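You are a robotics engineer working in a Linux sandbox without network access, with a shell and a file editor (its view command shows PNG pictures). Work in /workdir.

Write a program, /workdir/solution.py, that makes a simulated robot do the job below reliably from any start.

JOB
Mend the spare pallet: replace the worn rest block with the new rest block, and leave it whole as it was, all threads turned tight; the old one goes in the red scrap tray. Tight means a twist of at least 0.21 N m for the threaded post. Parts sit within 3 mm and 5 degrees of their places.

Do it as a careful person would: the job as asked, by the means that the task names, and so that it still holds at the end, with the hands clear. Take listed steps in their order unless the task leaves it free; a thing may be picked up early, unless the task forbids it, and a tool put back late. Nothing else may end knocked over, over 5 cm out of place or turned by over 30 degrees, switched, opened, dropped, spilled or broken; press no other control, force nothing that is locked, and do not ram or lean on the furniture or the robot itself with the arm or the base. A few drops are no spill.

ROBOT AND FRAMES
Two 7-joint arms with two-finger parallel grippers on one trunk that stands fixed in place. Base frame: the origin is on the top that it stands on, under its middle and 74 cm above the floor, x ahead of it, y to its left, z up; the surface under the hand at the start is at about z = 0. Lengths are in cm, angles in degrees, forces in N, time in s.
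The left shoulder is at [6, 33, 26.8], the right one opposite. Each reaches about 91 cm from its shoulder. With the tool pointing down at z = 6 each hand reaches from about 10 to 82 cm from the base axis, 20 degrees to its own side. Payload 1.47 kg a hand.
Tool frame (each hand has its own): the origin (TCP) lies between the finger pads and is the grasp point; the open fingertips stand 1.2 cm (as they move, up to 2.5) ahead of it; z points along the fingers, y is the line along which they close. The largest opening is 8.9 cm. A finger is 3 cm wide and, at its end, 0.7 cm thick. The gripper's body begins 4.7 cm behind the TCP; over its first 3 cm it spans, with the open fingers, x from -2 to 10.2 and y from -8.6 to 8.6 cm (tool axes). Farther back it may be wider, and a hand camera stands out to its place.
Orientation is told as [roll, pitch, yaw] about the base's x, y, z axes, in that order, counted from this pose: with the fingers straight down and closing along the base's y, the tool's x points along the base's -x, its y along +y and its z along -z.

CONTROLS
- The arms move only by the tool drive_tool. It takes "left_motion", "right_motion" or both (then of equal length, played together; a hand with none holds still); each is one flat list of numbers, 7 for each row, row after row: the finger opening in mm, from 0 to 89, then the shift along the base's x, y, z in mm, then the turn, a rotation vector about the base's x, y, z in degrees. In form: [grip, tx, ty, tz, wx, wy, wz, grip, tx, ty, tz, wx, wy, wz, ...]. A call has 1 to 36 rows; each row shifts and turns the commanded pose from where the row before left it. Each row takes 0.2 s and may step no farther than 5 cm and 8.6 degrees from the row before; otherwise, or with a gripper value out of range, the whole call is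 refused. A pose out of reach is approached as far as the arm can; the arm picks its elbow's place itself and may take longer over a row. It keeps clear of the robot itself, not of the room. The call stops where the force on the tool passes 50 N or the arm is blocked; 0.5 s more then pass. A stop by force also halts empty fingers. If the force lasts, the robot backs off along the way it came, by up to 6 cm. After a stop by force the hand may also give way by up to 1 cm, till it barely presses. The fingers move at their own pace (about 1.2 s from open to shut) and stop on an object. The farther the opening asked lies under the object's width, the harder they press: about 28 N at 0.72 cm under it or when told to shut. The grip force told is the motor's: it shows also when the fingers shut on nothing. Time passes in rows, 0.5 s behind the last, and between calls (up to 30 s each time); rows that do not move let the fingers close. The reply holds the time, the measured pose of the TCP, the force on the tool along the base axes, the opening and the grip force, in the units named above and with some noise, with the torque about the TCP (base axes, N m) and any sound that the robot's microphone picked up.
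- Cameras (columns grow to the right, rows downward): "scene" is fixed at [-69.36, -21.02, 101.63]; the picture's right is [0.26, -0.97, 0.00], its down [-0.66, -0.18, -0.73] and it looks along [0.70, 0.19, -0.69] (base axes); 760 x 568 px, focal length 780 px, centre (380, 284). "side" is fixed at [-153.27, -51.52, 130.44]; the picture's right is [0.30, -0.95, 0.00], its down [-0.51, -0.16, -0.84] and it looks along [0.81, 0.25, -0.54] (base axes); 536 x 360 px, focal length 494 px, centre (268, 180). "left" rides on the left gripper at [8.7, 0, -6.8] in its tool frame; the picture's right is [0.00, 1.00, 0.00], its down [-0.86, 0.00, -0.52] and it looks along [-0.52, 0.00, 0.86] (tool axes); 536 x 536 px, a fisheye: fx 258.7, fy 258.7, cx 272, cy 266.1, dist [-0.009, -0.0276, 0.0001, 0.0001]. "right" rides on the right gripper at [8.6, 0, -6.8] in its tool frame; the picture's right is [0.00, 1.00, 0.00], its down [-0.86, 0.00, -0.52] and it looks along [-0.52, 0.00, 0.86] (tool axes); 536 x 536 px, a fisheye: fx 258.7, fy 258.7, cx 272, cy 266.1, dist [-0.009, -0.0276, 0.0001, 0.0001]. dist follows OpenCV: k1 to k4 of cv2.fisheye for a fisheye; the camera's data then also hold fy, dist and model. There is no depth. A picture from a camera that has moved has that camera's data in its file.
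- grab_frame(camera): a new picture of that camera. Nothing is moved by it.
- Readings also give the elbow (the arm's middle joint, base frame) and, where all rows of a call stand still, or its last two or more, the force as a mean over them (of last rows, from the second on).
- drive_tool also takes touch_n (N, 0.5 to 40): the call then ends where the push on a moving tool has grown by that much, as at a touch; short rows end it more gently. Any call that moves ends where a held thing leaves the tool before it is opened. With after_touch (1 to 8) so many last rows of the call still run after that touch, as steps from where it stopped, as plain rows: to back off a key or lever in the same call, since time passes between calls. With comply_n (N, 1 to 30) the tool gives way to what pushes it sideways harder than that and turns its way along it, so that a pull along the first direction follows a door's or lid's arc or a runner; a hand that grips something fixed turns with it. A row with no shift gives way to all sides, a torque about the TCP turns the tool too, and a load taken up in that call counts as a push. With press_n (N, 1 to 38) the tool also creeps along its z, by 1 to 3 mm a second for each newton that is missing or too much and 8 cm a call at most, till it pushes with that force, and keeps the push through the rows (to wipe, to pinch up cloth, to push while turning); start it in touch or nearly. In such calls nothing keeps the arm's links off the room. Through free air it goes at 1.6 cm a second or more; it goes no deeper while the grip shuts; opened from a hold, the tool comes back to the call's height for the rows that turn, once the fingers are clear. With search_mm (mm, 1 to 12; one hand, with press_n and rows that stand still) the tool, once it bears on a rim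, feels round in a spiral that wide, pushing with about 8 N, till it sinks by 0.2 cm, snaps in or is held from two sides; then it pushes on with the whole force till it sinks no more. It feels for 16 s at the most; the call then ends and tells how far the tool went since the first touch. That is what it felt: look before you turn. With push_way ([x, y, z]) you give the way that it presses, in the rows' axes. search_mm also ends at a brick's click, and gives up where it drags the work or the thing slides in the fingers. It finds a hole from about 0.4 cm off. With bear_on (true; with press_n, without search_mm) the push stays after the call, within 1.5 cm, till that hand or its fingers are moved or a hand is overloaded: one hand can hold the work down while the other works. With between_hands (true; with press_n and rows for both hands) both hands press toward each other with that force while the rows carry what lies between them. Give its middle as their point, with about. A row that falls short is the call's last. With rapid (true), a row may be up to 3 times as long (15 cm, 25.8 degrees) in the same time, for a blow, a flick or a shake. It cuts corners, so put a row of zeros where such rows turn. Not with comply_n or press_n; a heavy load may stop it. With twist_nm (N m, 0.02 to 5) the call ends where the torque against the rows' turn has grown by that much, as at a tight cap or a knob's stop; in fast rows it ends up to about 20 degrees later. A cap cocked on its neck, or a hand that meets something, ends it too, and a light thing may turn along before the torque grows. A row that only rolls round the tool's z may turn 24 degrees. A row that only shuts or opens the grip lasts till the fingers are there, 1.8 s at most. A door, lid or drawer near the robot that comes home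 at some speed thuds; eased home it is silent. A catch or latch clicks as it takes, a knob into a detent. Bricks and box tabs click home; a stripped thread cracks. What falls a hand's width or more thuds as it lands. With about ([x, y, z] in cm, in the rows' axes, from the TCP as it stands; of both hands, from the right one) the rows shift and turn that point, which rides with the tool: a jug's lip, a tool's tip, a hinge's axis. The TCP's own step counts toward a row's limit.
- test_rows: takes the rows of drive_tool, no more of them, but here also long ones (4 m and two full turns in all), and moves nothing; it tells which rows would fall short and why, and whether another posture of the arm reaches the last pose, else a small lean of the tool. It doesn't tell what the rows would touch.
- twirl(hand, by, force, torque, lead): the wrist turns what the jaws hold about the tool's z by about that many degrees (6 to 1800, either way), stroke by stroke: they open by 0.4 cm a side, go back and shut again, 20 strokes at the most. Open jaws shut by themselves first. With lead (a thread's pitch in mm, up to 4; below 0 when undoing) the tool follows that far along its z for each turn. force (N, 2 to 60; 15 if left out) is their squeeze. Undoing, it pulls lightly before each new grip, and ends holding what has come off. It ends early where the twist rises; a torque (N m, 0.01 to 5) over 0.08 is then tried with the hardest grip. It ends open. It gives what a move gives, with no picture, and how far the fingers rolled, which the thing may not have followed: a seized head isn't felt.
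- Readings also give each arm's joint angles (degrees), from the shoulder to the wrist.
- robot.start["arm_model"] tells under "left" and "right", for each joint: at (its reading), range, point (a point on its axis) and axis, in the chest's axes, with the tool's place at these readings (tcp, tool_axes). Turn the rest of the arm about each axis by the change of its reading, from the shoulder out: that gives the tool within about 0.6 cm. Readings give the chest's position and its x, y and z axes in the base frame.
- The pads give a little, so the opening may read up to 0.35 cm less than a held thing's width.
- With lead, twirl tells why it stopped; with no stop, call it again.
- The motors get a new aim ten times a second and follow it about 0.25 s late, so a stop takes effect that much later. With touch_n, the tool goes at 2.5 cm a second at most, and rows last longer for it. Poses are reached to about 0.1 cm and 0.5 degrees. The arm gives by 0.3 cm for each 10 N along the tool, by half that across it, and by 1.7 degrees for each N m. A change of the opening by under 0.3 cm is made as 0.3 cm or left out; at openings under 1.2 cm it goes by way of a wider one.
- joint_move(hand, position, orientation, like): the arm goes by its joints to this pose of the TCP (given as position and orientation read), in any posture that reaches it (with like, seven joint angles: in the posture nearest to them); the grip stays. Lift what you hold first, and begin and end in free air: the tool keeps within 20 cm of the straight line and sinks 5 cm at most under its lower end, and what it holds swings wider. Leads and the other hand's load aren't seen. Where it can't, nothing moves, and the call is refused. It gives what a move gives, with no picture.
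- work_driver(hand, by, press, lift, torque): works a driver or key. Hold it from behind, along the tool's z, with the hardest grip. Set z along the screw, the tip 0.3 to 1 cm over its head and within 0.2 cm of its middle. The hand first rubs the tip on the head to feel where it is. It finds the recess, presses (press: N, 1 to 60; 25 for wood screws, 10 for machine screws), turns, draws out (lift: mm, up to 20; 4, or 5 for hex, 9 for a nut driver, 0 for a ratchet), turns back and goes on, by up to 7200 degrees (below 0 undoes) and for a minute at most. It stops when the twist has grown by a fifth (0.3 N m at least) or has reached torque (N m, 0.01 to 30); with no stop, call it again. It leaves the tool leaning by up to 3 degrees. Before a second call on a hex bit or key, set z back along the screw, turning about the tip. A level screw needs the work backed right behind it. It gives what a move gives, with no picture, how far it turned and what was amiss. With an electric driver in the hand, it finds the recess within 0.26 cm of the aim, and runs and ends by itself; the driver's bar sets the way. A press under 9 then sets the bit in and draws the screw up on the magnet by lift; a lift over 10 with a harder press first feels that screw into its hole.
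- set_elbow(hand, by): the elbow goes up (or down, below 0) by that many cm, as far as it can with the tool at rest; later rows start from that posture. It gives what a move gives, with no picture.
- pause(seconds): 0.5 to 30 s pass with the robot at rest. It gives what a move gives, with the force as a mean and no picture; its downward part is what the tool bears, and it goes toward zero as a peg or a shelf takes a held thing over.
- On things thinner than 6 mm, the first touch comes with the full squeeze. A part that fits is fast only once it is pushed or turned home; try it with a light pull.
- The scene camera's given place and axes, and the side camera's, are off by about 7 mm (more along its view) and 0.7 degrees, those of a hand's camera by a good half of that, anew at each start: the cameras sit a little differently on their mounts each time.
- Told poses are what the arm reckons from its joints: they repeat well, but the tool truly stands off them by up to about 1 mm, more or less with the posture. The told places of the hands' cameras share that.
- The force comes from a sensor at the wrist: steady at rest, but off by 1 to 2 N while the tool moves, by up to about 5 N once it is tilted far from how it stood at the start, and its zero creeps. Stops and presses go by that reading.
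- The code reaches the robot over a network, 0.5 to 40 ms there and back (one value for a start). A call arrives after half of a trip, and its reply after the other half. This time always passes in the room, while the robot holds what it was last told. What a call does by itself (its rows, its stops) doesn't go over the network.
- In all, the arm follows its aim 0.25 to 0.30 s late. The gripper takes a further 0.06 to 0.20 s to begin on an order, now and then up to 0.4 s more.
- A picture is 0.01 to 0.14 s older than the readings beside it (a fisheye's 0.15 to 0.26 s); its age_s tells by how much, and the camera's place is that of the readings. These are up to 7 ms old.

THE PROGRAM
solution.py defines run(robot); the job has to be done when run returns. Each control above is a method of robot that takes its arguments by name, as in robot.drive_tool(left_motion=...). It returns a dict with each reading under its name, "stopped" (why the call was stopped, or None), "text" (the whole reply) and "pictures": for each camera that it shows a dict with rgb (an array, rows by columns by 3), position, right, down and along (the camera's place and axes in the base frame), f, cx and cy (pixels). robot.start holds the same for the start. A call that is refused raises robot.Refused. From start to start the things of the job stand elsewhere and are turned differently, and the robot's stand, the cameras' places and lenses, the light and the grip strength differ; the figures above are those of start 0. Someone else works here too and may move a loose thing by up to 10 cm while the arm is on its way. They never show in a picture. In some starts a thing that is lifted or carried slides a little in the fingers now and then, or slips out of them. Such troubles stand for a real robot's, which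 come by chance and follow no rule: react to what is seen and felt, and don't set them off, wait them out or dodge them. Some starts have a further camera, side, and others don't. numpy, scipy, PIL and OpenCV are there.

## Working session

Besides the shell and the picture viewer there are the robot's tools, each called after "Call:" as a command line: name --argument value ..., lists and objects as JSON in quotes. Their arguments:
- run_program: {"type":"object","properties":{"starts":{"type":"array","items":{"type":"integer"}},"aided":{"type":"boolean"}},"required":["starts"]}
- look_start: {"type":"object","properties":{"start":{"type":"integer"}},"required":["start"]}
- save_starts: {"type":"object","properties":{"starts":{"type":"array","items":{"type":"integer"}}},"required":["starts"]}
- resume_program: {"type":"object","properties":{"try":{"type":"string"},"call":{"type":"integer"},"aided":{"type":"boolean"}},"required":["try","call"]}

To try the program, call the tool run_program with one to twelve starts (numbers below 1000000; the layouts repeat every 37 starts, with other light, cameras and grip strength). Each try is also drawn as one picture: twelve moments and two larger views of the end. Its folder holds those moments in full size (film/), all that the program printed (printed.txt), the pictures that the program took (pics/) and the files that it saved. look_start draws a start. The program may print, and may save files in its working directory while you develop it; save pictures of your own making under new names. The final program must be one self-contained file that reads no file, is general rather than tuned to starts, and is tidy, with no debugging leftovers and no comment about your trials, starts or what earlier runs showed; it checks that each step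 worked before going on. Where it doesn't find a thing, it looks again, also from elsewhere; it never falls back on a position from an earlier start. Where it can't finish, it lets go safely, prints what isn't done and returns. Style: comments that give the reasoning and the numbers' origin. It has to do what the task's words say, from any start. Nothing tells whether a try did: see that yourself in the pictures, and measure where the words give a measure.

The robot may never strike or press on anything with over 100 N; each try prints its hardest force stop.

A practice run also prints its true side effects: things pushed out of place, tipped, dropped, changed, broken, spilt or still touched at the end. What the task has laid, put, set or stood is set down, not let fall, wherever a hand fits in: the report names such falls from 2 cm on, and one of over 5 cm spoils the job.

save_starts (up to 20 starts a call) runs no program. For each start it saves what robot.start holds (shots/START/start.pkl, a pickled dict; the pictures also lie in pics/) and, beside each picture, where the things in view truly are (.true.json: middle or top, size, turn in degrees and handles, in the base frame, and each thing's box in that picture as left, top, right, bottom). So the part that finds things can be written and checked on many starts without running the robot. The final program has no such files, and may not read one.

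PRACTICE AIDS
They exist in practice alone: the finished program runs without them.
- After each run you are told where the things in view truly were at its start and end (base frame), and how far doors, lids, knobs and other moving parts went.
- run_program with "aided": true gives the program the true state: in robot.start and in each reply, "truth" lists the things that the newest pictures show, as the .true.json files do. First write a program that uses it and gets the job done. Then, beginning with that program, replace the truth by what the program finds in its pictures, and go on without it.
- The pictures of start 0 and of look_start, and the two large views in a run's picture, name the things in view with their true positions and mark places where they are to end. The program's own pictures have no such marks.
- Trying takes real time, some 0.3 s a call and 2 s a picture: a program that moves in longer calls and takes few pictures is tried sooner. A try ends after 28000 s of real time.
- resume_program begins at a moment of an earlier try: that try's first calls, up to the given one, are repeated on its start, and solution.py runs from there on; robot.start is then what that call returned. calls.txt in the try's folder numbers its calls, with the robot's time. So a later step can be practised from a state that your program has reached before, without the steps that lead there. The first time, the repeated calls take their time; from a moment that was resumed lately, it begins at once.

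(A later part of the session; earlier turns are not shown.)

Call:
run_program --starts '[6,12,14,15,23,7,8,1,3,9,11,13]' --aided true

```text
start 6: the program ran to its end; ended at 748 s after 498 calls; force stops 0; side effects: none; picture: runs/021_start6/film.png
truly, at the start (base frame, cm): new rest block middle [11.6, 20.7, 3.3], turned 130.0 degrees; keeper plate middle [27.0, 22.5, 4.1], turned -135.0 degrees; threaded post middle [31.3, 26.7, 11.5], turned -135.0 degrees; threaded post middle [22.8, 18.2, 11.5], turned -135.0 degrees; worn rest block middle [27.0, 22.5, 5.7], turned -135.0 degrees; red scrap tray top [12.9, -8.7, 0.4], turned -153.0 degrees; leaflet middle [51.5, 2.2, 13.3], turned -121.0 degrees; post stand middle [49.7, 37.5, 1.5], turned -163.0 degrees; spare pallet middle [30.7, 18.8, 3.0], turned -135.0 degrees
truly, at the end (base frame, cm): new rest block middle [27.0, 22.4, 5.7], turned -135.0 degrees; keeper plate middle [27.1, 22.5, 4.1], turned -135.0 degrees; threaded post middle [31.3, 26.7, 11.4], turned -139.0 degrees; threaded post middle [22.8, 18.2, 11.4], turned -179.0 degrees; worn rest block middle [13.1, -8.9, 3.7], turned 148.0 degrees; red scrap tray top [12.9, -8.7, 0.4], turned -153.0 degrees; spare pallet middle [30.7, 18.7, 3.0], turned -135.0 degrees; leaflet middle [51.5, 2.2, 13.3], turned -121.0 degrees; post stand middle [49.7, 37.5, 1.5], turned -163.0 degrees; scrap tray middle [12.9, -8.7, 2.5], turned -153.0 degrees
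Trouble to check the pallet: the new block is not at its place
Trouble to check the pallet: the new block is not at its place
Trouble to check the pallet: the new block is not at its place
Trouble to check the pallet: the new block is not at its place
Trouble to check the pallet: the new block is not at its place
Trouble to check the pallet: the new block is not at its place
Trouble to check the pallet: the new block is not at its place
Not done: check the pallet, and all after it (check the pallet: the new block is not at its place).

start 12: the program ran to its end; ended at 749 s after 514 calls; force stops 0; side effects: none; picture: runs/021_start12/film.png
truly, at the start (base frame, cm): new rest block middle [7.9, 19.1, 3.3], turned -44.0 degrees; keeper plate middle [27.0, 29.6, 4.1], turned -135.0 degrees; threaded post middle [31.3, 33.8, 11.5], turned -135.0 degrees; threaded post middle [22.8, 25.3, 11.5], turned -135.0 degrees; worn rest block middle [27.0, 29.6, 5.7], turned -135.0 degrees; red scrap tray top [15.9, 5.1, 0.4], turned -127.0 degrees; post stand middle [40.2, 51.0, 1.5], turned -122.0 degrees; spare pallet middle [30.7, 25.8, 3.0], turned -135.0 degrees; leaflet middle [52.9, 14.1, 13.3], turned -144.0 degrees
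truly, at the end (base frame, cm): new rest block middle [27.0, 29.5, 5.7], turned 45.0 degrees; keeper plate middle [27.0, 29.6, 4.1], turned -135.0 degrees; threaded post middle [31.3, 33.8, 11.4], turned -122.0 degrees; threaded post middle [22.8, 25.3, 11.4], turned -163.0 degrees; worn rest block middle [16.2, 5.0, 3.7], turned 143.0 degrees; red scrap tray top [15.9, 5.1, 0.4], turned -127.0 degrees; spare pallet middle [30.8, 25.8, 3.0], turned -135.0 degrees; leaflet middle [53.9, 11.1, 13.3], turned -137.0 degrees; post stand middle [40.2, 51.0, 1.5], turned -122.0 degrees; scrap tray middle [15.9, 5.1, 2.5], turned -127.0 degrees
Trouble to check the pallet: the keeper plate is not at its place
Trouble to check the pallet: the keeper plate is not at its place
Trouble to check the pallet: the keeper plate is not at its place
Trouble to check the pallet: the keeper plate is not at its place
Trouble to check the pallet: the keeper plate is not at its place
Trouble to check the pallet: the keeper plate is not at its place
Trouble to check the pallet: the keeper plate is not at its place
Not done: check the pallet, and all after it (check the pallet: the keeper plate is not at its place).

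start 14: the program ran to its end; ended at 801 s after 554 calls; force stops 0; side effects: none; picture: runs/021_start14/film.png
truly, at the start (base frame, cm): new rest block middle [23.0, -41.1, 3.3], turned 41.0 degrees; keeper plate middle [27.0, -29.6, 4.1], turned -45.0 degrees; threaded post middle [22.8, -25.3, 11.5], turned -45.0 degrees; threaded post middle [31.3, -33.8, 11.5], turned -45.0 degrees; worn rest block middle [27.0, -29.6, 5.7], turned -45.0 degrees; red scrap tray top [56.2, -45.8, 0.4], turned -77.0 degrees; leaflet middle [45.3, 1.0, 13.3], turned -25.0 degrees; spare pallet middle [30.7, -25.8, 3.0], turned -45.0 degrees; scrap tray middle [56.2, -45.8, 2.5], turned -77.0 degrees; post stand middle [8.5, -13.7, 1.5], turned -80.0 degrees
truly, at the end (base frame, cm): new rest block middle [27.0, -29.6, 5.7], turned -45.0 degrees; keeper plate middle [27.0, -29.5, 4.1], turned -45.0 degrees; threaded post middle [22.7, -25.3, 11.4], turned -96.0 degrees; threaded post middle [31.2, -33.8, 11.4], turned -141.0 degrees; worn rest block middle [56.2, -45.9, 3.7], turned -48.0 degrees; red scrap tray top [56.2, -45.8, 0.4], turned -77.0 degrees; spare pallet middle [30.7, -25.9, 3.0], turned -45.0 degrees; post stand middle [8.5, -13.7, 1.5], turned -80.0 degrees; leaflet middle [45.3, 1.0, 13.3], turned -25.0 degrees; scrap tray middle [56.2, -45.8, 2.5], turned -77.0 degrees
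Trouble to take the keeper plate off: it is not where it was
Trouble to take the keeper plate off: it is not where it was
Trouble to take the keeper plate off: it is not where it was
Trouble to take the keeper plate off: it is not where it was
Trouble to check the pallet: the new block is not at its place
Trouble to check the pallet: the new block is not at its place
Trouble to check the pallet: the new block is not at its place
Trouble to check the pallet: the new block is not at its place
Trouble to check the pallet: the new block is not at its place
Trouble to check the pallet: the new block is not at its place
Trouble to check the pallet: the new block is not at its place
Not done: check the pallet, and all after it (check the pallet: the new block is not at its place).

start 15: the program ran to its end; ended at 277 s after 168 calls; force stops 0; side effects: none; picture: runs/021_start15/film.png
truly, at the start (base frame, cm): new rest block middle [11.0, 4.5, 3.3], turned 48.0 degrees; keeper plate middle [27.0, 22.5, 4.1], turned -135.0 degrees; threaded post middle [31.3, 26.7, 11.5], turned -135.0 degrees; threaded post middle [22.8, 18.2, 11.5], turned -135.0 degrees; worn rest block middle [27.0, 22.5, 5.7], turned -135.0 degrees; red scrap tray top [14.7, -11.5, 0.4], turned -137.0 degrees; leaflet middle [51.0, -4.3, 13.3], turned -139.0 degrees; scrap tray middle [14.7, -11.5, 2.5], turned -137.0 degrees
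truly, at the end (base frame, cm): new rest block middle [11.0, 4.5, 3.3], turned 48.0 degrees; keeper plate middle [28.0, 42.5, 0.5], turned -150.0 degrees; threaded post middle [41.9, 39.5, 6.9], turned -61.0 degrees; threaded post middle [33.8, -1.3, 6.9], turned -121.0 degrees; worn rest block middle [14.5, -11.3, 3.7], turned 134.0 degrees; red scrap tray top [14.7, -11.5, 0.4], turned -137.0 degrees; scrap tray middle [14.7, -11.5, 2.5], turned -137.0 degrees; leaflet middle [51.0, -4.3, 13.3], turned -139.0 degrees; spare pallet middle [30.7, 18.8, 3.0], turned -135.0 degrees
Trouble to put the new block on: the hand cannot get at it
Trouble to put the new block on: the hand cannot get at it
Trouble to put the new block on: the hand cannot get at it
Trouble to put the new block on: the hand cannot get at it
Trouble to put the new block on: the hand cannot get at it
Trouble to put the new block on: the hand cannot get at it
Trouble to put the new block on: the hand cannot get at it
Not done: put the new block on, and all after it (put the new block on: the hand cannot get at it).

start 23: the program ran to its end; ended at 839 s after 571 calls; force stops 0; side effects: none; picture: runs/021_start23/film.png
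truly, at the start (base frame, cm): new rest block middle [3.9, 17.4, 3.3], turned 94.0 degrees; keeper plate middle [19.9, 15.4, 4.1], turned -135.0 degrees; threaded post middle [24.2, 19.7, 11.5], turned -135.0 degrees; threaded post middle [15.7, 11.2, 11.5], turned -135.0 degrees; worn rest block middle [19.9, 15.4, 5.7], turned -135.0 degrees; red scrap tray top [7.4, -14.5, 0.4], turned -138.0 degrees; leaflet middle [48.8, -13.0, 13.3], turned -128.0 degrees; spare pallet middle [23.7, 11.7, 3.0], turned -135.0 degrees; post stand middle [38.0, 32.7, 1.5], turned -119.0 degrees
truly, at the end (base frame, cm): new rest block middle [19.9, 15.4, 5.7], turned -135.0 degrees; keeper plate middle [19.9, 15.4, 4.1], turned -135.0 degrees; threaded post middle [24.1, 19.7, 11.5], turned -132.0 degrees; threaded post middle [15.7, 11.1, 11.4], turned 97.0 degrees; worn rest block middle [7.7, -14.5, 3.7], turned -168.0 degrees; red scrap tray top [7.4, -14.5, 0.4], turned -138.0 degrees; spare pallet middle [23.6, 11.7, 3.0], turned -135.0 degrees; post stand middle [38.0, 32.7, 1.5], turned -119.0 degrees; leaflet middle [48.8, -13.0, 13.3], turned -128.0 degrees; scrap tray middle [7.4, -14.5, 2.5], turned -138.0 degrees
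Trouble to take the keeper plate off: it slipped out of the fingers
Trouble to turn the posts tight: it does not get tight
Trouble to check the pallet: the new block is not at its place
Trouble to check the pallet: the new block is not at its place
Trouble to check the pallet: the new block is not at its place
The pallet is mended.

start 7: the program ran to its end; ended at 343 s after 210 calls; force stops 0; side effects: none; picture: runs/021_start7/film.png
truly, at the start (base frame, cm): new rest block middle [27.2, -50.9, 3.3], turned 143.0 degrees; keeper plate middle [27.0, -29.6, 4.1], turned -45.0 degrees; threaded post middle [22.8, -25.3, 11.5], turned -45.0 degrees; threaded post middle [31.3, -33.8, 11.5], turned -45.0 degrees; worn rest block middle [27.0, -29.6, 5.7], turned -45.0 degrees; red scrap tray top [51.7, -44.5, 0.4], turned -11.0 degrees; leaflet middle [49.0, -3.8, 13.3], turned -49.0 degrees; spare pallet middle [30.7, -25.8, 3.0], turned -45.0 degrees; scrap tray middle [51.7, -44.5, 2.5], turned -11.0 degrees; post stand middle [13.7, -12.9, 1.5], turned -42.0 degrees
truly, at the end (base frame, cm): new rest block middle [27.0, -29.6, 5.7], turned 135.0 degrees; keeper plate middle [44.3, -18.5, 0.5], turned -44.0 degrees; threaded post middle [23.1, -1.6, 6.9], turned -1.0 degrees; threaded post middle [40.1, -58.7, 6.9], turned -91.0 degrees; worn rest block middle [51.7, -44.6, 3.7], turned -42.0 degrees; red scrap tray top [51.7, -44.5, 0.4], turned -11.0 degrees; spare pallet middle [30.7, -25.8, 3.0], turned -45.0 degrees; post stand middle [13.7, -12.9, 1.5], turned -42.0 degrees; leaflet middle [49.3, -3.5, 13.3], turned -48.0 degrees; scrap tray middle [51.7, -44.5, 2.5], turned -11.0 degrees
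Trouble to take the keeper plate off: it is not where it was
Trouble to put the keeper plate back: the hand cannot get at it
Trouble to put the keeper plate back: the hand cannot get at it
Trouble to put the keeper plate back: the hand cannot get at it
Trouble to put the keeper plate back: the hand cannot get at it
Trouble to put the keeper plate back: the hand cannot get at it
Trouble to put the keeper plate back: the hand cannot get at it
Trouble to put the keeper plate back: the hand cannot get at it
Not done: put the keeper plate back, and all after it (put the keeper plate back: the hand cannot get at it).

start 8: the program ran to its end; ended at 742 s after 486 calls; force stops 0; side effects: none; picture: runs/021_start8/film.png
truly, at the start (base frame, cm): new rest block middle [27.6, -50.8, 3.3], turned 81.0 degrees; keeper plate middle [27.0, -29.6, 4.1], turned -45.0 degrees; threaded post middle [22.8, -25.3, 11.5], turned -45.0 degrees; threaded post middle [31.3, -33.8, 11.5], turned -45.0 degrees; worn rest block middle [27.0, -29.6, 5.7], turned -45.0 degrees; red scrap tray top [57.8, -42.7, 0.4], turned -24.0 degrees; leaflet middle [45.4, -7.1, 13.3], turned -47.0 degrees; spare pallet middle [30.7, -25.8, 3.0], turned -45.0 degrees; scrap tray middle [57.8, -42.7, 2.5], turned -24.0 degrees; post stand middle [9.8, -12.5, 1.5], turned -62.0 degrees
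truly, at the end (base frame, cm): new rest block middle [27.0, -29.6, 5.7], turned 135.0 degrees; keeper plate middle [26.9, -29.5, 4.1], turned -45.0 degrees; threaded post middle [22.8, -25.3, 11.4], turned -94.0 degrees; threaded post middle [31.2, -33.8, 11.4], turned -142.0 degrees; worn rest block middle [57.6, -42.8, 3.7], turned -54.0 degrees; red scrap tray top [57.8, -42.7, 0.4], turned -24.0 degrees; spare pallet middle [30.7, -25.9, 3.0], turned -45.0 degrees; leaflet middle [45.4, -7.1, 13.3], turned -47.0 degrees; post stand middle [9.8, -12.5, 1.5], turned -62.0 degrees; scrap tray middle [57.8, -42.7, 2.5], turned -24.0 degrees
Trouble to check the pallet: the new block is not at its place
Trouble to check the pallet: the new block is not at its place
Trouble to check the pallet: the new block is not at its place
Trouble to check the pallet: the new block is not at its place
Trouble to check the pallet: the new block is not at its place
Trouble to check the pallet: the new block is not at its place
Trouble to check the pallet: the new block is not at its place
Not done: check the pallet, and all after it (check the pallet: the new block is not at its place).

start 1: the program ran to its end; ended at 723 s after 490 calls; force stops 0; side effects: none; picture: runs/021_start1/film.png
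truly, at the start (base frame, cm): new rest block middle [10.3, 16.8, 3.3], turned 101.0 degrees; keeper plate middle [27.0, 29.6, 4.1], turned -135.0 degrees; threaded post middle [31.3, 33.8, 11.5], turned -135.0 degrees; threaded post middle [22.8, 25.3, 11.5], turned -135.0 degrees; worn rest block middle [27.0, 29.6, 5.7], turned -135.0 degrees; red scrap tray top [18.4, -3.4, 0.4], turned -115.0 degrees; post stand middle [42.4, 43.8, 1.5], turned -138.0 degrees; spare pallet middle [30.7, 25.8, 3.0], turned -135.0 degrees
truly, at the end (base frame, cm): new rest block middle [27.0, 29.6, 5.7], turned -135.0 degrees; keeper plate middle [27.1, 29.6, 4.1], turned -135.0 degrees; threaded post middle [31.2, 33.9, 11.4], turned -119.0 degrees; threaded post middle [22.7, 25.4, 11.4], turned 161.0 degrees; worn rest block middle [18.1, -3.5, 3.7], turned 156.0 degrees; red scrap tray top [18.4, -3.4, 0.4], turned -115.0 degrees; spare pallet middle [30.7, 25.9, 3.0], turned -135.0 degrees; post stand middle [42.4, 43.8, 1.5], turned -138.0 degrees; leaflet middle [55.1, 9.2, 13.3], turned -134.0 degrees; scrap tray middle [18.4, -3.4, 2.5], turned -115.0 degrees
The pallet is mended.

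start 3: the program ran to its end; ended at 644 s after 429 calls; force stops 0; side effects: none; picture: runs/021_start3/film.png
truly, at the start (base frame, cm): new rest block middle [12.5, 11.2, 3.3], turned 59.0 degrees; keeper plate middle [27.0, 29.6, 4.1], turned -135.0 degrees; threaded post middle [31.3, 33.8, 11.5], turned -135.0 degrees; threaded post middle [22.8, 25.3, 11.5], turned -135.0 degrees; worn rest block middle [27.0, 29.6, 5.7], turned -135.0 degrees; red scrap tray top [16.8, -5.9, 0.4], turned -138.0 degrees; post stand middle [44.7, 45.8, 1.5], turned -115.0 degrees; spare pallet middle [30.7, 25.8, 3.0], turned -135.0 degrees; leaflet middle [60.7, 4.9, 13.3], turned -135.0 degrees; scrap tray middle [16.8, -5.9, 2.5], turned -138.0 degrees
truly, at the end (base frame, cm): new rest block middle [27.0, 29.6, 5.7], turned 45.0 degrees; keeper plate middle [27.0, 29.5, 4.1], turned -135.0 degrees; threaded post middle [31.2, 33.8, 11.4], turned -125.0 degrees; threaded post middle [22.7, 25.3, 11.4], turned -161.0 degrees; worn rest block middle [16.8, -5.9, 3.7], turned 132.0 degrees; red scrap tray top [16.8, -5.9, 0.4], turned -138.0 degrees; spare pallet middle [30.7, 25.8, 3.0], turned -135.0 degrees; post stand middle [44.7, 45.8, 1.5], turned -115.0 degrees; leaflet middle [60.7, 4.9, 13.3], turned -135.0 degrees
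The pallet is mended.

start 9: the program ran to its end; ended at 670 s after 442 calls; force stops 0; side effects: none; picture: runs/021_start9/film.png
truly, at the start (base frame, cm): new rest block middle [0.5, 16.1, 3.3], turned -3.0 degrees; keeper plate middle [27.0, 29.6, 4.1], turned -135.0 degrees; threaded post middle [31.3, 33.8, 11.5], turned -135.0 degrees; threaded post middle [22.8, 25.3, 11.5], turned -135.0 degrees; worn rest block middle [27.0, 29.6, 5.7], turned -135.0 degrees; red scrap tray top [16.2, -4.8, 0.4], turned -147.0 degrees; post stand middle [44.1, 45.2, 1.5], turned -98.0 degrees; spare pallet middle [30.7, 25.8, 3.0], turned -135.0 degrees
truly, at the end (base frame, cm): new rest block middle [26.9, 29.6, 5.7], turned -135.0 degrees; keeper plate middle [27.0, 29.6, 4.1], turned -135.0 degrees; threaded post middle [31.1, 33.8, 11.4], turned -122.0 degrees; threaded post middle [22.7, 25.3, 11.4], turned -165.0 degrees; worn rest block middle [16.0, -4.8, 3.7], turned 153.0 degrees; red scrap tray top [16.2, -4.8, 0.4], turned -147.0 degrees; spare pallet middle [30.6, 25.9, 3.0], turned -135.0 degrees; post stand middle [44.1, 45.2, 1.5], turned -98.0 degrees; leaflet middle [54.4, 6.8, 13.3], turned -121.0 degrees; scrap tray middle [16.2, -4.8, 2.5], turned -147.0 degrees
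The pallet is mended.

start 11: the program ran to its end; ended at 670 s after 436 calls; force stops 0; side effects: none; picture: runs/021_start11/film.png
truly, at the start (base frame, cm): new rest block middle [13.5, 12.6, 3.3], turned 92.0 degrees; keeper plate middle [27.0, 29.6, 4.1], turned -135.0 degrees; threaded post middle [31.3, 33.8, 11.5], turned -135.0 degrees; threaded post middle [22.8, 25.3, 11.5], turned -135.0 degrees; worn rest block middle [27.0, 29.6, 5.7], turned -135.0 degrees; red scrap tray top [21.7, -6.7, 0.4], turned -123.0 degrees; post stand middle [47.4, 41.2, 1.5], turned -116.0 degrees; scrap tray middle [21.7, -6.7, 2.5], turned -123.0 degrees
truly, at the end (base frame, cm): new rest block middle [27.0, 29.6, 5.7], turned -135.0 degrees; keeper plate middle [27.0, 29.6, 4.1], turned -135.0 degrees; threaded post middle [31.2, 33.9, 11.4], turned -124.0 degrees; threaded post middle [22.7, 25.4, 11.4], turned -167.0 degrees; worn rest block middle [21.5, -6.6, 3.7], turned 147.0 degrees; red scrap tray top [21.7, -6.7, 0.4], turned -123.0 degrees; spare pallet middle [30.7, 25.9, 3.0], turned -135.0 degrees; post stand middle [47.4, 41.2, 1.5], turned -116.0 degrees; leaflet middle [52.3, 9.1, 13.3], turned -137.0 degrees; scrap tray middle [21.7, -6.7, 2.5], turned -123.0 degrees
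The pallet is mended.

start 13: the program ran to its end; ended at 683 s after 449 calls; force stops 0; side effects: none; picture: runs/021_start13/film.png
truly, at the start (base frame, cm): new rest block middle [36.9, -50.3, 3.3], turned -36.0 degrees; keeper plate middle [27.0, -29.6, 4.1], turned -45.0 degrees; threaded post middle [22.8, -25.3, 11.5], turned -45.0 degrees; threaded post middle [31.3, -33.8, 11.5], turned -45.0 degrees; worn rest block middle [27.0, -29.6, 5.7], turned -45.0 degrees; red scrap tray top [59.1, -46.5, 0.4], turned -21.0 degrees; leaflet middle [53.1, 0.4, 13.3], turned -42.0 degrees; spare pallet middle [30.7, -25.8, 3.0], turned -45.0 degrees; scrap tray middle [59.1, -46.5, 2.5], turned -21.0 degrees
truly, at the end (base frame, cm): new rest block middle [27.1, -29.6, 5.7], turned -45.0 degrees; keeper plate middle [27.1, -29.6, 4.1], turned -45.0 degrees; threaded post middle [22.8, -25.3, 11.4], turned -99.0 degrees; threaded post middle [31.3, -33.8, 11.4], turned -52.0 degrees; worn rest block middle [59.1, -46.4, 3.7], turned -51.0 degrees; red scrap tray top [59.1, -46.5, 0.4], turned -21.0 degrees; spare pallet middle [30.8, -25.9, 3.0], turned -45.0 degrees; post stand middle [8.1, -9.6, 1.5], turned -28.0 degrees; leaflet middle [53.1, 0.4, 13.3], turned -42.0 degrees; scrap tray middle [59.1, -46.5, 2.5], turned -21.0 degrees
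Trouble to take post 2 off: it slipped out of the fingers
The pallet is mended.
```

```bash
cd /workdir && wc -l src/*.py && cat mk.sh && cat src/a_head.py src/b_vis.py
```

```text
  151 src/a_head.py
  342 src/b_vis.py
   82 src/c_room.py
  166 src/d_arm.py
  703 src/e_job.py
   58 src/z_dev.py
 1502 total
#!/bin/bash
cd /workdir; cat src/[a-e]_*.py > vis.py; cp vis.py solution.py
[ "$1" = final ] || cat src/z_dev.py $1 >> solution.py
python3 -m pyflakes vis.py 2>/dev/null; python3 -c "import vis"
"""Mend the spare pallet: swap its worn rest block for the new one.

The leaflet gives the build: the block sits on two dowels, the keeper plate goes
over the block and two studs, and two posts screw onto the studs. So the arm on
the pallet's side takes off posts and keeper, stands them on bare table, sets the
worn block down in the tray, and builds the pallet up again round the new block.

Everything is found in the pictures, anew before each grip and each fit. Lengths
are in cm, angles in degrees, forces in N; poses are 4 x 4 matrices in the base
frame. The sizes of the parts are measured ones.
"""
import itertools

import cv2
import numpy as np
from scipy import ndimage
from scipy.optimize import least_squares
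from scipy.spatial.transform import Rotation

X, Y, UP = np.eye(3)


class Trouble(Exception):
    """A step did not work; it may be tried again after a fresh look."""


class GiveUp(Exception):
    """The job cannot be finished."""


# ---------------------------------------------------------------- geometry

def turn(axis, degrees):
    return cv2.Rodrigues(np.radians(np.asarray(axis, float) * degrees))[0]


def frame(position=(0, 0, 0), axes=None):
    pose = np.eye(4)
    pose[:3, 3] = position
    if axes is not None:
        pose[:3, :3] = axes
    return pose


def level(position, yaw):
    return frame(position, turn(UP, yaw))


def nudge(six):
    """The pose for a shift and a rotation vector."""
    return frame(six[:3], turn(six[3:], 1))


def shifted(pose, by):
    return frame(by) @ pose


def spun(pose, rotation, about=None):
    """The pose turned about a point, by default its own origin."""
    about = pose[:3, 3] if about is None else about
    return frame(about, rotation) @ frame(-about) @ pose


def placed(pose, points):
    return np.asarray(points) @ pose[:3, :3].T + pose[:3, 3]


def inverse(pose):
    return frame(-pose[:3, 3] @ pose[:3, :3], pose[:3, :3].T)


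def turn_between(first, second):
    return Rotation.from_matrix(second[:3, :3] @ first[:3, :3].T).as_rotvec(degrees=True)


def norm(vectors):
    return np.linalg.norm(vectors, axis=-1)


def unit(vectors):
    return vectors / (norm(vectors)[..., None] + 1e-12)


def wrap(degrees):
    return (degrees + 180) % 360 - 180


def bearing(vector):
    return np.degrees(np.arctan2(vector[1], vector[0]))


def heading(degrees):
    return turn(UP, degrees)[:, 0]


def tilt(pose):
    return np.degrees(np.arccos(np.clip(pose[2, 2], -1, 1)))


def gap(first, second):
    """The level distance between two poses."""
    return norm(first[:2, 3] - second[:2, 3])


def lattice(xs, ys, zs):
    return np.stack(np.meshgrid(xs, ys, zs, indexing="ij"), -1)


def square(centre, reach, step, heights):
    offsets = np.arange(-reach, reach + step / 2, step)
    return lattice(centre[0] + offsets, centre[1] + offsets, heights)


def slab(length, width, corner, heights, facets=1):
    """Vertices of an upright prism whose corners are cut off in so many facets."""
    angles = np.radians(np.linspace(0, 90, facets + 1))
    quarter = [length / 2 - corner, width / 2 - corner] + corner * np.c_[np.cos(angles), np.sin(angles)]
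    return np.array([(x * sx, y * sy, z) for x, y in quarter
                     for sx in (1, -1) for sy in (1, -1) for z in heights])


# ---------------------------------------------------------------- the things

class Shape:
    """A thing as convex pieces of one colour. Its origin is the middle of its
    underside, its x runs along its length; all are alike after half a turn."""

    def __init__(self, colour, *pieces):
        self.colour, self.pieces = colour, pieces
        self.vertices = np.vstack(pieces)
        self.size = np.ptp(self.vertices, axis=0)
        self.middle = UP * self.size[2] / 2
        self.core = np.vstack([
            piece.mean(0) + lattice(*[(-0.3, 0, 0.3)] * 3).reshape(-1, 3) * np.ptp(piece, axis=0)
            for piece in pieces])


POST = Shape("blue", np.vstack([slab(3.0, 3.0, 1.5, (0.1, 13.55), 10), slab(2.7, 2.7, 1.35, (0, 13.7), 10)]))
KEEPER = Shape("brass", slab(16.0, 5.4, 0.7, (0, 1.0), 3))
BLOCK = Shape("black", slab(7.2, 5.2, 0.35, (0, 1.2)),
              np.vstack([slab(5.4, 3.4, 0.35, (1.2, 6.25)), slab(4.7, 2.7, 0, (6.6,))]))
TRAY = Shape("red", slab(15.0, 13.0, 1.0, (0, 5.0), 3))

# The pallet's frame is the block's seat on the deck, with x through both studs
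# and y toward the brass bar. The four black holes in the deck's corners show
# where it is even when it is stripped.
DECK = 2.4
PALLET_MIDDLE = np.array([0, 5.25, 0])
HOLES = PALLET_MIDDLE + np.array([(x, y, 0) for x in (-13.2, 13.2) for y in (-7.45, 7.45)])
HOLE_RADIUS = 0.5
STUDS = (-6.0, 6.0)


# ---------------------------------------------------------------- seeing

def ramp(value, zero, one):
    return np.clip((value - zero) / (one - zero), 0, 1)


def sample(image, pixels):
    """Interpolated values of an image at pixel positions; 0 outside it."""
    flat = np.clip(pixels.reshape(-1, 2), -9, 9999).astype(np.float32)
    count = len(flat)
    grid = np.resize(flat, (count // 1024 + 1, 1024, 2))   # remap limits each side's length
    values = cv2.remap(image, grid, None, cv2.INTER_LINEAR)
    return values.reshape(-1, *image.shape[2:])[:count].reshape(pixels.shape[:-1] + image.shape[2:])


class View:
    """A picture, its camera, and for each colour how well each pixel shows it."""

    def __init__(self, picture, mount=np.zeros(6), tool=None, opening=None):
        self.focal = np.array([picture["f"], picture.get("fy", picture["f"])])
        self.centre = np.array([picture["cx"], picture["cy"]])
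        self.dist = picture.get("dist")
        axes = np.array([picture["right"], picture["down"], picture["along"]]).T
        self.told = frame(picture["position"], Rotation.from_matrix(axes).as_matrix())
        self.remount(mount)
        rgb = picture["rgb"].astype(np.float32)
        self.valid = np.ones(rgb.shape[:2], np.float32)
        if tool is not None:
            self.hide_hand(tool, opening)
        # Most of any picture is grey table or wall: dividing by that grey takes
        # out brightness and colour cast.
        pixels = rgb[self.valid > 0][::7]
        grey = np.median(pixels[(pixels.min(1) > 0.72 * pixels.max(1)) & (pixels.min(1) > 50)], 0)
        self.light = (rgb / grey) ** 2.2          # blur is even-handed only in linear light
        self.tone = cv2.GaussianBlur(rgb / grey, (0, 0), 0.7)
        red, green, blue = np.moveaxis(self.tone, 2, 0)
        self.shows = {
            "blue": ramp((blue - np.maximum(red, green)) / (blue + 0.2), 0.2, 0.35),
            "red": ramp((red - np.maximum(green, blue)) / (red + 0.2), 0.2, 0.35),
            "black": ramp(self.tone.max(2), 0.6, 0.4),
            # In glare, red and green both run into their limit.
            "brass": ramp((green - blue) / (red + 0.2), 0.08, 0.16)
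            * np.maximum(ramp(red - green, 0, 0.06), ramp(rgb[..., 0], 235, 248)),
        }

    def remount(self, mount):
        self.pose = self.told @ nudge(mount)
        self.eye = self.pose[:3, 3]

    def project(self, points):
        seen = (points - self.eye) @ self.pose[:3, :3]
        if self.dist is None:
            return self.centre + self.focal * seen[..., :2] / np.maximum(seen[..., 2:], 1e-3)
        angle = np.minimum(np.arctan2(norm(seen[..., :2]), seen[..., 2]), 1.5)
        radius = angle * np.polyval([*self.dist[::-1], 1], angle ** 2)
        return self.centre + self.focal * unit(seen[..., :2]) * radius[..., None]

    def hide_hand(self, tool, opening):
        """Rule out the fisheye's black rim, the gripper's body and its fingers."""
        height, width = self.valid.shape
        rows, columns = np.mgrid[:height, :width]
        self.valid[np.hypot(columns - width / 2, rows - height / 2) > width / 2 - 6] = 0
        self.valid[int(self.project(placed(tool, [3.3, 0, -4.7]))[1]):] = 0
        inner, tip = opening / 2 - 0.1, fingertip(opening) + 0.15
        pad = lattice((-1.7, 1.7), (inner, inner + 1.3), (tip, -3.0))
        links = lattice((-2.2, 2.2), (inner, inner + 3.2), (-2.0, -4.7))
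        for side, piece in itertools.product((1, -1), (pad, links)):
            corners = self.project(placed(tool, piece.reshape(-1, 3) * [1, side, 1]))
            cv2.fillConvexPoly(self.valid, cv2.convexHull(corners.astype(np.int32)), 0)


def fingertip(opening):
    """How far the tips stand ahead of the TCP. They swing on links 5.7 cm long:
    1.2 cm when wide open, 2.5 cm when nearly shut."""
    return np.sqrt(5.7 ** 2 - (opening / 2 - 0.75) ** 2) - 3.14


def agreement(views, colour, points):
    """For each point, the share of views that show the colour there. Half a view
    is added against it, so that one view alone counts for less than several."""
    votes = count = 0
    for view in views:
        pixels = view.project(points)
        valid = sample(view.valid, pixels)
        votes, count = votes + valid * sample(view.shows[colour], pixels), count + valid
    return votes / (count + 0.5)


def outline(shape, pose, view):
    """Points of the shape (in its own frame) that make its outline in the view,
    their pixels, and the outward normals in the picture."""
    eye = placed(inverse(pose), view.eye)
    ahead = unit(unit(shape.vertices - eye).mean(0))
    across = np.linalg.svd(ahead[None])[2][1:]

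    def flat(points):        # a pinhole picture, in which edges stay straight
        return (points - eye) @ across.T / np.maximum((points - eye) @ ahead, 0.1)[:, None]

    hulls = [piece[cv2.convexHull(flat(piece).astype(np.float32), returnPoints=False).ravel()]
             for piece in shape.pieces]
    points, beside = [], []
    for hull in hulls:
        edges = np.roll(hull, -1, 0) - hull
        along = np.r_[0, np.cumsum(norm(edges))]
        marks = np.linspace(0, along[-1], 70, endpoint=False) + 0.1
        index = np.minimum(np.searchsorted(along, marks) - 1, len(hull) - 1)
        on_edge = hull[index] + unit(edges[index]) * (marks - along[index])[:, None]
        outward = unit(np.cross(edges[index], on_edge - eye))
        outward *= np.sign(np.sum(outward * (on_edge - hull.mean(0)), 1))[:, None]
        bare = np.ones(len(marks), bool)
        for other in hulls:
            if other is not hull:
                ring = flat(other).astype(np.float32)
                bare &= [cv2.pointPolygonTest(ring, tuple(map(float, spot)), False) < 0
                         for spot in flat(on_edge + 0.15 * outward)]
        points.append(on_edge[bare])
        beside.append(np.stack([unit(edges[index]), outward], 1)[bare])
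    points, beside = np.vstack(points), np.vstack(beside)
    pixels = view.project(placed(pose, points))
    along, outward = np.moveaxis(view.project(placed(pose, points[:, None] + 0.01 * beside)), 1, 0) - pixels
    normals = unit(along[:, ::-1] * [1, -1])
    normals *= np.sign(np.sum(normals * outward, 1))[:, None]
    keep = sample(view.valid, pixels[:, None] + normals[:, None] * [[-3], [3]]).min(1) > 0.9
    return points[keep], pixels[keep], normals[keep]


def match(shape, pose, views, band=2.5):
    """0 to 1: the share of the outline with the colour just inside and not just outside."""
    steps = []
    for view in views:
        _, pixels, normals = outline(shape, pose, view)
        inside, outside = sample(view.shows[shape.colour], pixels + normals * [[[-band]], [[band]]])
        steps.append(inside - outside)
    steps = np.concatenate(steps)
    return steps.sum() / max(len(steps), 30)


def edges_near(shape, pose, view, window):
    """Pair outline points with the colour's edges within the window (cm)."""
    points, pixels, normals = outline(shape, pose, view)
    reach = int(window * view.focal[0] / norm(placed(pose, shape.middle) - view.eye)) + 2
    offsets = np.arange(-reach - 3, reach + 4)
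    line = pixels[:, None] + normals[:, None] * offsets[:, None]
    shown = sample(view.shows[shape.colour], line)
    step = ndimage.correlate1d(shown, np.array([1, 1, 1, 0, -1, -1, -1]) / 3, mode="nearest")
    step *= ndimage.minimum_filter1d(sample(view.valid, line), 5)
    best = np.argmax(step * (1 - 0.4 * np.abs(offsets) / reach), 1)
    good = step[np.arange(len(best)), best] > 0.5
    points, normals, pixels = points[good], normals[good], line[np.arange(len(best)), best][good]
    # To a fraction of a pixel: the light across the edge is a blend of the light
    # on its two sides, and the inner share adds up to the edge's place.
    offsets = np.arange(-2.75, 3, 0.5)
    for _ in range(2):
        light = sample(view.light, pixels[:, None] + normals[:, None] * offsets[:, None])
        inner, outer = light[:, :2].mean(1, keepdims=True), light[:, -2:].mean(1, keepdims=True)
        share = np.sum((light - outer) * (inner - outer), 2) / (norm(inner - outer) ** 2 + 1e-6)
        pixels = pixels + normals * np.clip(share.sum(1) * 0.5 - 3, -1.5, 1.5)[:, None]
    return points, pixels, normals


# What a fit may change, of the three shifts and the three turns.
FLAT, SHIFT, STANDING, LOOSE = [0, 1, 5], [0, 1, 2], [0, 1, 2, 5], [0, 1, 2, 3, 4, 5]


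def fit(shape, pose, views, free, window=0.8):
    """Move the pose until the shape's outline lies on the edges in all views."""
    first = pose
    for reach in (window, window, window / 2, window / 4, 0.1, 0.1):
        pairs = [(view, *edges_near(shape, pose, view, reach)) for view in views]

        def moved(change):
            six = np.zeros(6)
            six[free] = change
            return shifted(spun(pose, turn(six[3:], 1), placed(pose, shape.middle)), six[:3])

        def misses(change):       # the last term holds still what the views leave open
            trial = moved(change)
            return np.concatenate(
                [np.sum((view.project(placed(trial, points)) - pixels) * normals, 1)
                 for view, points, pixels, normals in pairs]
                + [change * np.array([1, 1, 1, 0.1, 0.1, 0.1])[free]])

        pose = moved(least_squares(misses, np.zeros(len(free)), loss="cauchy",
                                   f_scale=0.3 + 3 * reach, max_nfev=8).x)
    if shape is POST:             # nothing shows how it is turned about its axis
        pose = pose @ level([0, 0, 0], bearing(first[:3, 0] @ pose[:3, :3]))
    return pose


def lying_ways(shape):
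    """The turns in which the shape can come to rest, upright first."""
    if shape is POST:
        ways = [(np.eye(3), [0]), (turn(Y, 90), range(0, 180, 10))]
    elif shape is BLOCK:          # on a side it rests on flange and top, 10 degrees past level
        ways = [(np.eye(3), range(0, 180, 15))]
        ways += [(turn(axis, 100), range(0, 360, 20)) for axis in (X, Y)]
        ways += [(turn(X, 180), range(0, 180, 20))]
    else:
        ways = [(np.eye(3), range(0, 180, 10))]
    return [turn(UP, yaw) @ way for way, yaws in ways for yaw in yaws]


def search(shape, views, centre, reach, taken, likely=()):
    """The best fitting pose of the shape within reach of a point, or None.

    Where all views show the shape's colour, there may be something of that
    colour. Each such clump is tried with the shape in each way it can lie, and so
    are the likely poses. Taken are (pose, size) boxes that hold something else."""
    step = 0.8
    grid = square(centre, reach, step, np.arange(0.5, shape.size[2] + 5, step))
    filled = agreement(views, shape.colour, grid) > 0.68
    for pose, size in taken:
        filled &= box_distance(pose, size, grid) > 0.5
    labels, count = ndimage.label(filled)
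    sizes = np.bincount(labels.ravel(), minlength=count + 1)[1:]
    found = [fit(shape, pose, views, LOOSE, 1.6) for pose in likely]
    for label in np.argsort(-sizes)[:4]:
        if sizes[label] * step ** 3 < 0.1 * shape.size.prod():
            break
        middle = grid[labels == label + 1].mean(0)
        poses = []
        for axes in lying_ways(shape):
            rest = -((shape.vertices - shape.middle) @ axes[2]).min()
            for height in {rest, max(rest, middle[2])}:
                poses.append(frame([*middle[:2], height], axes) @ frame(-shape.middle))
        poses.sort(key=lambda pose: -match(shape, pose, views, 5))
        found += [fit(shape, pose, views, LOOSE, 1.6) for pose in poses[:3]]
    found = [(match(shape, pose, views), pose) for pose in found
             if all(box_distance(*box, placed(pose, shape.middle)) > 0.3 for box in taken)]
    score, pose = max(found, key=lambda pair: pair[0], default=(0, None))
    return pose if score > 0.55 else None


def box_distance(pose, size, points):
    """Distance of points from a box that stands on the pose's origin."""
    beyond = np.abs(placed(inverse(pose), points) - UP * size[2] / 2) - np.asarray(size) / 2
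    return norm(np.maximum(beyond, 0)) + np.minimum(beyond.max(-1), 0)


def guess_seat(views):
    """The point midway between two blue uprights 12 cm apart, or None."""
    grid = lattice(np.arange(0, 70, 0.75), np.arange(-65, 65, 0.75), np.linspace(6, 17.5, 6))
    # The views are not calibrated yet, which blurs a post by about 1 cm.
    blue = ndimage.maximum_filter(agreement(views, "blue", grid).mean(2), 2)
    spots = grid[:, :, 0][blue > 0.2] * [1, 1, 0]
    blue = blue[blue > 0.2]
    best = np.argsort(-blue)[:400]
    spots, blue = spots[best], blue[best]
    paired = np.abs(norm(spots[:, None] - spots) - 12) < 1
    if not paired.any():
        return None
    first, second = np.unravel_index(np.argmax(paired * np.outer(blue, blue)), paired.shape)
    return (spots[first] + spots[second]) / 2


def hole_map(view, grid, step):
    """How well each point of a level grid looks like the middle of a corner hole."""
    pixels = view.project(grid)
    image = sample(view.tone, pixels).mean(-1)
    half = int(round(0.8 / step))
    disc = np.hypot(*np.mgrid[-half:half + 1, -half:half + 1]) * step > HOLE_RADIUS
    template = cv2.GaussianBlur(disc.astype(np.float32), (0, 0), 0.07 / step)
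    score = np.pad(cv2.matchTemplate(image, template, cv2.TM_CCOEFF_NORMED), half)
    dark = image < 0.6 * ndimage.maximum_filter(image, 2 * half)
    return np.nan_to_num(score) * dark * sample(view.valid, pixels)


def holes_near(pallet, view, reach=0.8):
    """(hole, pixel) for each corner hole that shows about where the pose says."""
    found = []
    angles = np.radians(np.arange(0, 360, 15))
    spokes = np.c_[np.cos(angles), np.sin(angles), 0 * angles]
    radii = np.arange(0.11, 0.9, 0.02)
    for hole, expected in zip(HOLES, placed(pallet, HOLES)):
        grid = square(expected, reach + 0.8, 0.05, [DECK])[:, :, 0]
        score = hole_map(view, grid, 0.05)
        if score.max() < 0.75:
            continue
        middle = grid[np.unravel_index(np.argmax(score), score.shape)]
        for _ in range(2):        # the dark length of each spoke gives the rim
            light = sample(view.tone, view.project(middle + spokes[:, None] * radii[:, None])).mean(-1)
            dark, bright = light[:, :4].mean(), light[:, -4:].mean(1, keepdims=True)
            rim = 0.1 + 0.02 * (1 - np.clip((light - dark) / np.maximum(bright - dark, 0.01), 0, 1)).sum(1)
            middle = middle + 2 * (rim[:, None] * spokes).mean(0)
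        if rim.std() < 0.05 and abs(rim.mean() - HOLE_RADIUS) < 0.12:
            found.append((hole, view.project(middle)))
    return found


def search_pallet(views, centre, yaw=None):
    """The pallet's pose from the pattern of its holes, or None. The pattern is
    alike after half a turn: the seat is the side nearer to the given yaw or,
    without one, to the centre."""
    step = 0.1
    grid = square(centre, 34, step, [DECK])[:, :, 0]
    # Each view may be 0.4 cm off before it is calibrated.
    score = np.mean([ramp(ndimage.maximum_filter(hole_map(view, grid, step), 9), 0.6, 0.8)
                     for view in views], 0).astype(np.float32)
    score = cv2.GaussianBlur(score, (0, 0), 2)
    peaks = (score == ndimage.maximum_filter(score, 15)) & (score > 0.3)
    spots = grid[peaks][np.argsort(-score[peaks])[:30]]
    best, pallet = 0, None
    for first, second in itertools.combinations(spots, 2):
        for one, other in itertools.permutations(HOLES, 2):
            if abs(norm(second - first) - norm(other - one)) < 0.8:
                pose = (level((first + second) / 2, bearing(second - first) - bearing(other - one))
                        @ frame(-(one + other) / 2))
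                shown = sample(score, (placed(pose, HOLES) - grid[0, 0])[:, 1::-1] / step)
                side = (-norm(pose[:2, 3] - centre[:2]) / 30 if yaw is None else pose[:3, 0] @ heading(yaw))
                if (shown > 0.2).sum() >= 3 and shown.sum() + 1 + 0.3 * side > best:
                    best, pallet = shown.sum() + 1 + 0.3 * side, pose
    return pallet


def fit_pallet(pallet, views, mount=None):
    """The pallet's pose by its holes, or None if too few of them bear it out.
    A given mount (the camera's error on the hand) is fitted along, in place."""
    seen = [(view, hole, pixel) for view in views for hole, pixel in holes_near(pallet, view)]
    if len({tuple(hole) for _, hole, _ in seen}) < 2:
        return None

    def moved(change):
        return pallet @ level([change[0], change[1], 0], change[2])

    def misses(change):
        if mount is not None:
            for view in views:
                view.remount(change[3:])
        pose = moved(change)
        # The mount is off by about 0.4 cm and 0.4 degrees, a hole by 0.2 pixels.
        return np.concatenate([view.project(placed(pose, hole)) - pixel for view, hole, pixel in seen]
                              + [change[3:] * 0.2 / 0.4])

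    result = least_squares(misses, np.zeros(3) if mount is None else np.r_[0, 0, 0, mount],
                           loss="soft_l1", f_scale=0.3)
    if np.median(np.abs(misses(result.x)[:2 * len(seen)])) > 1.0:
        return None
    if mount is not None:
        mount[:] = result.x[3:]
    return moved(result.x)
```

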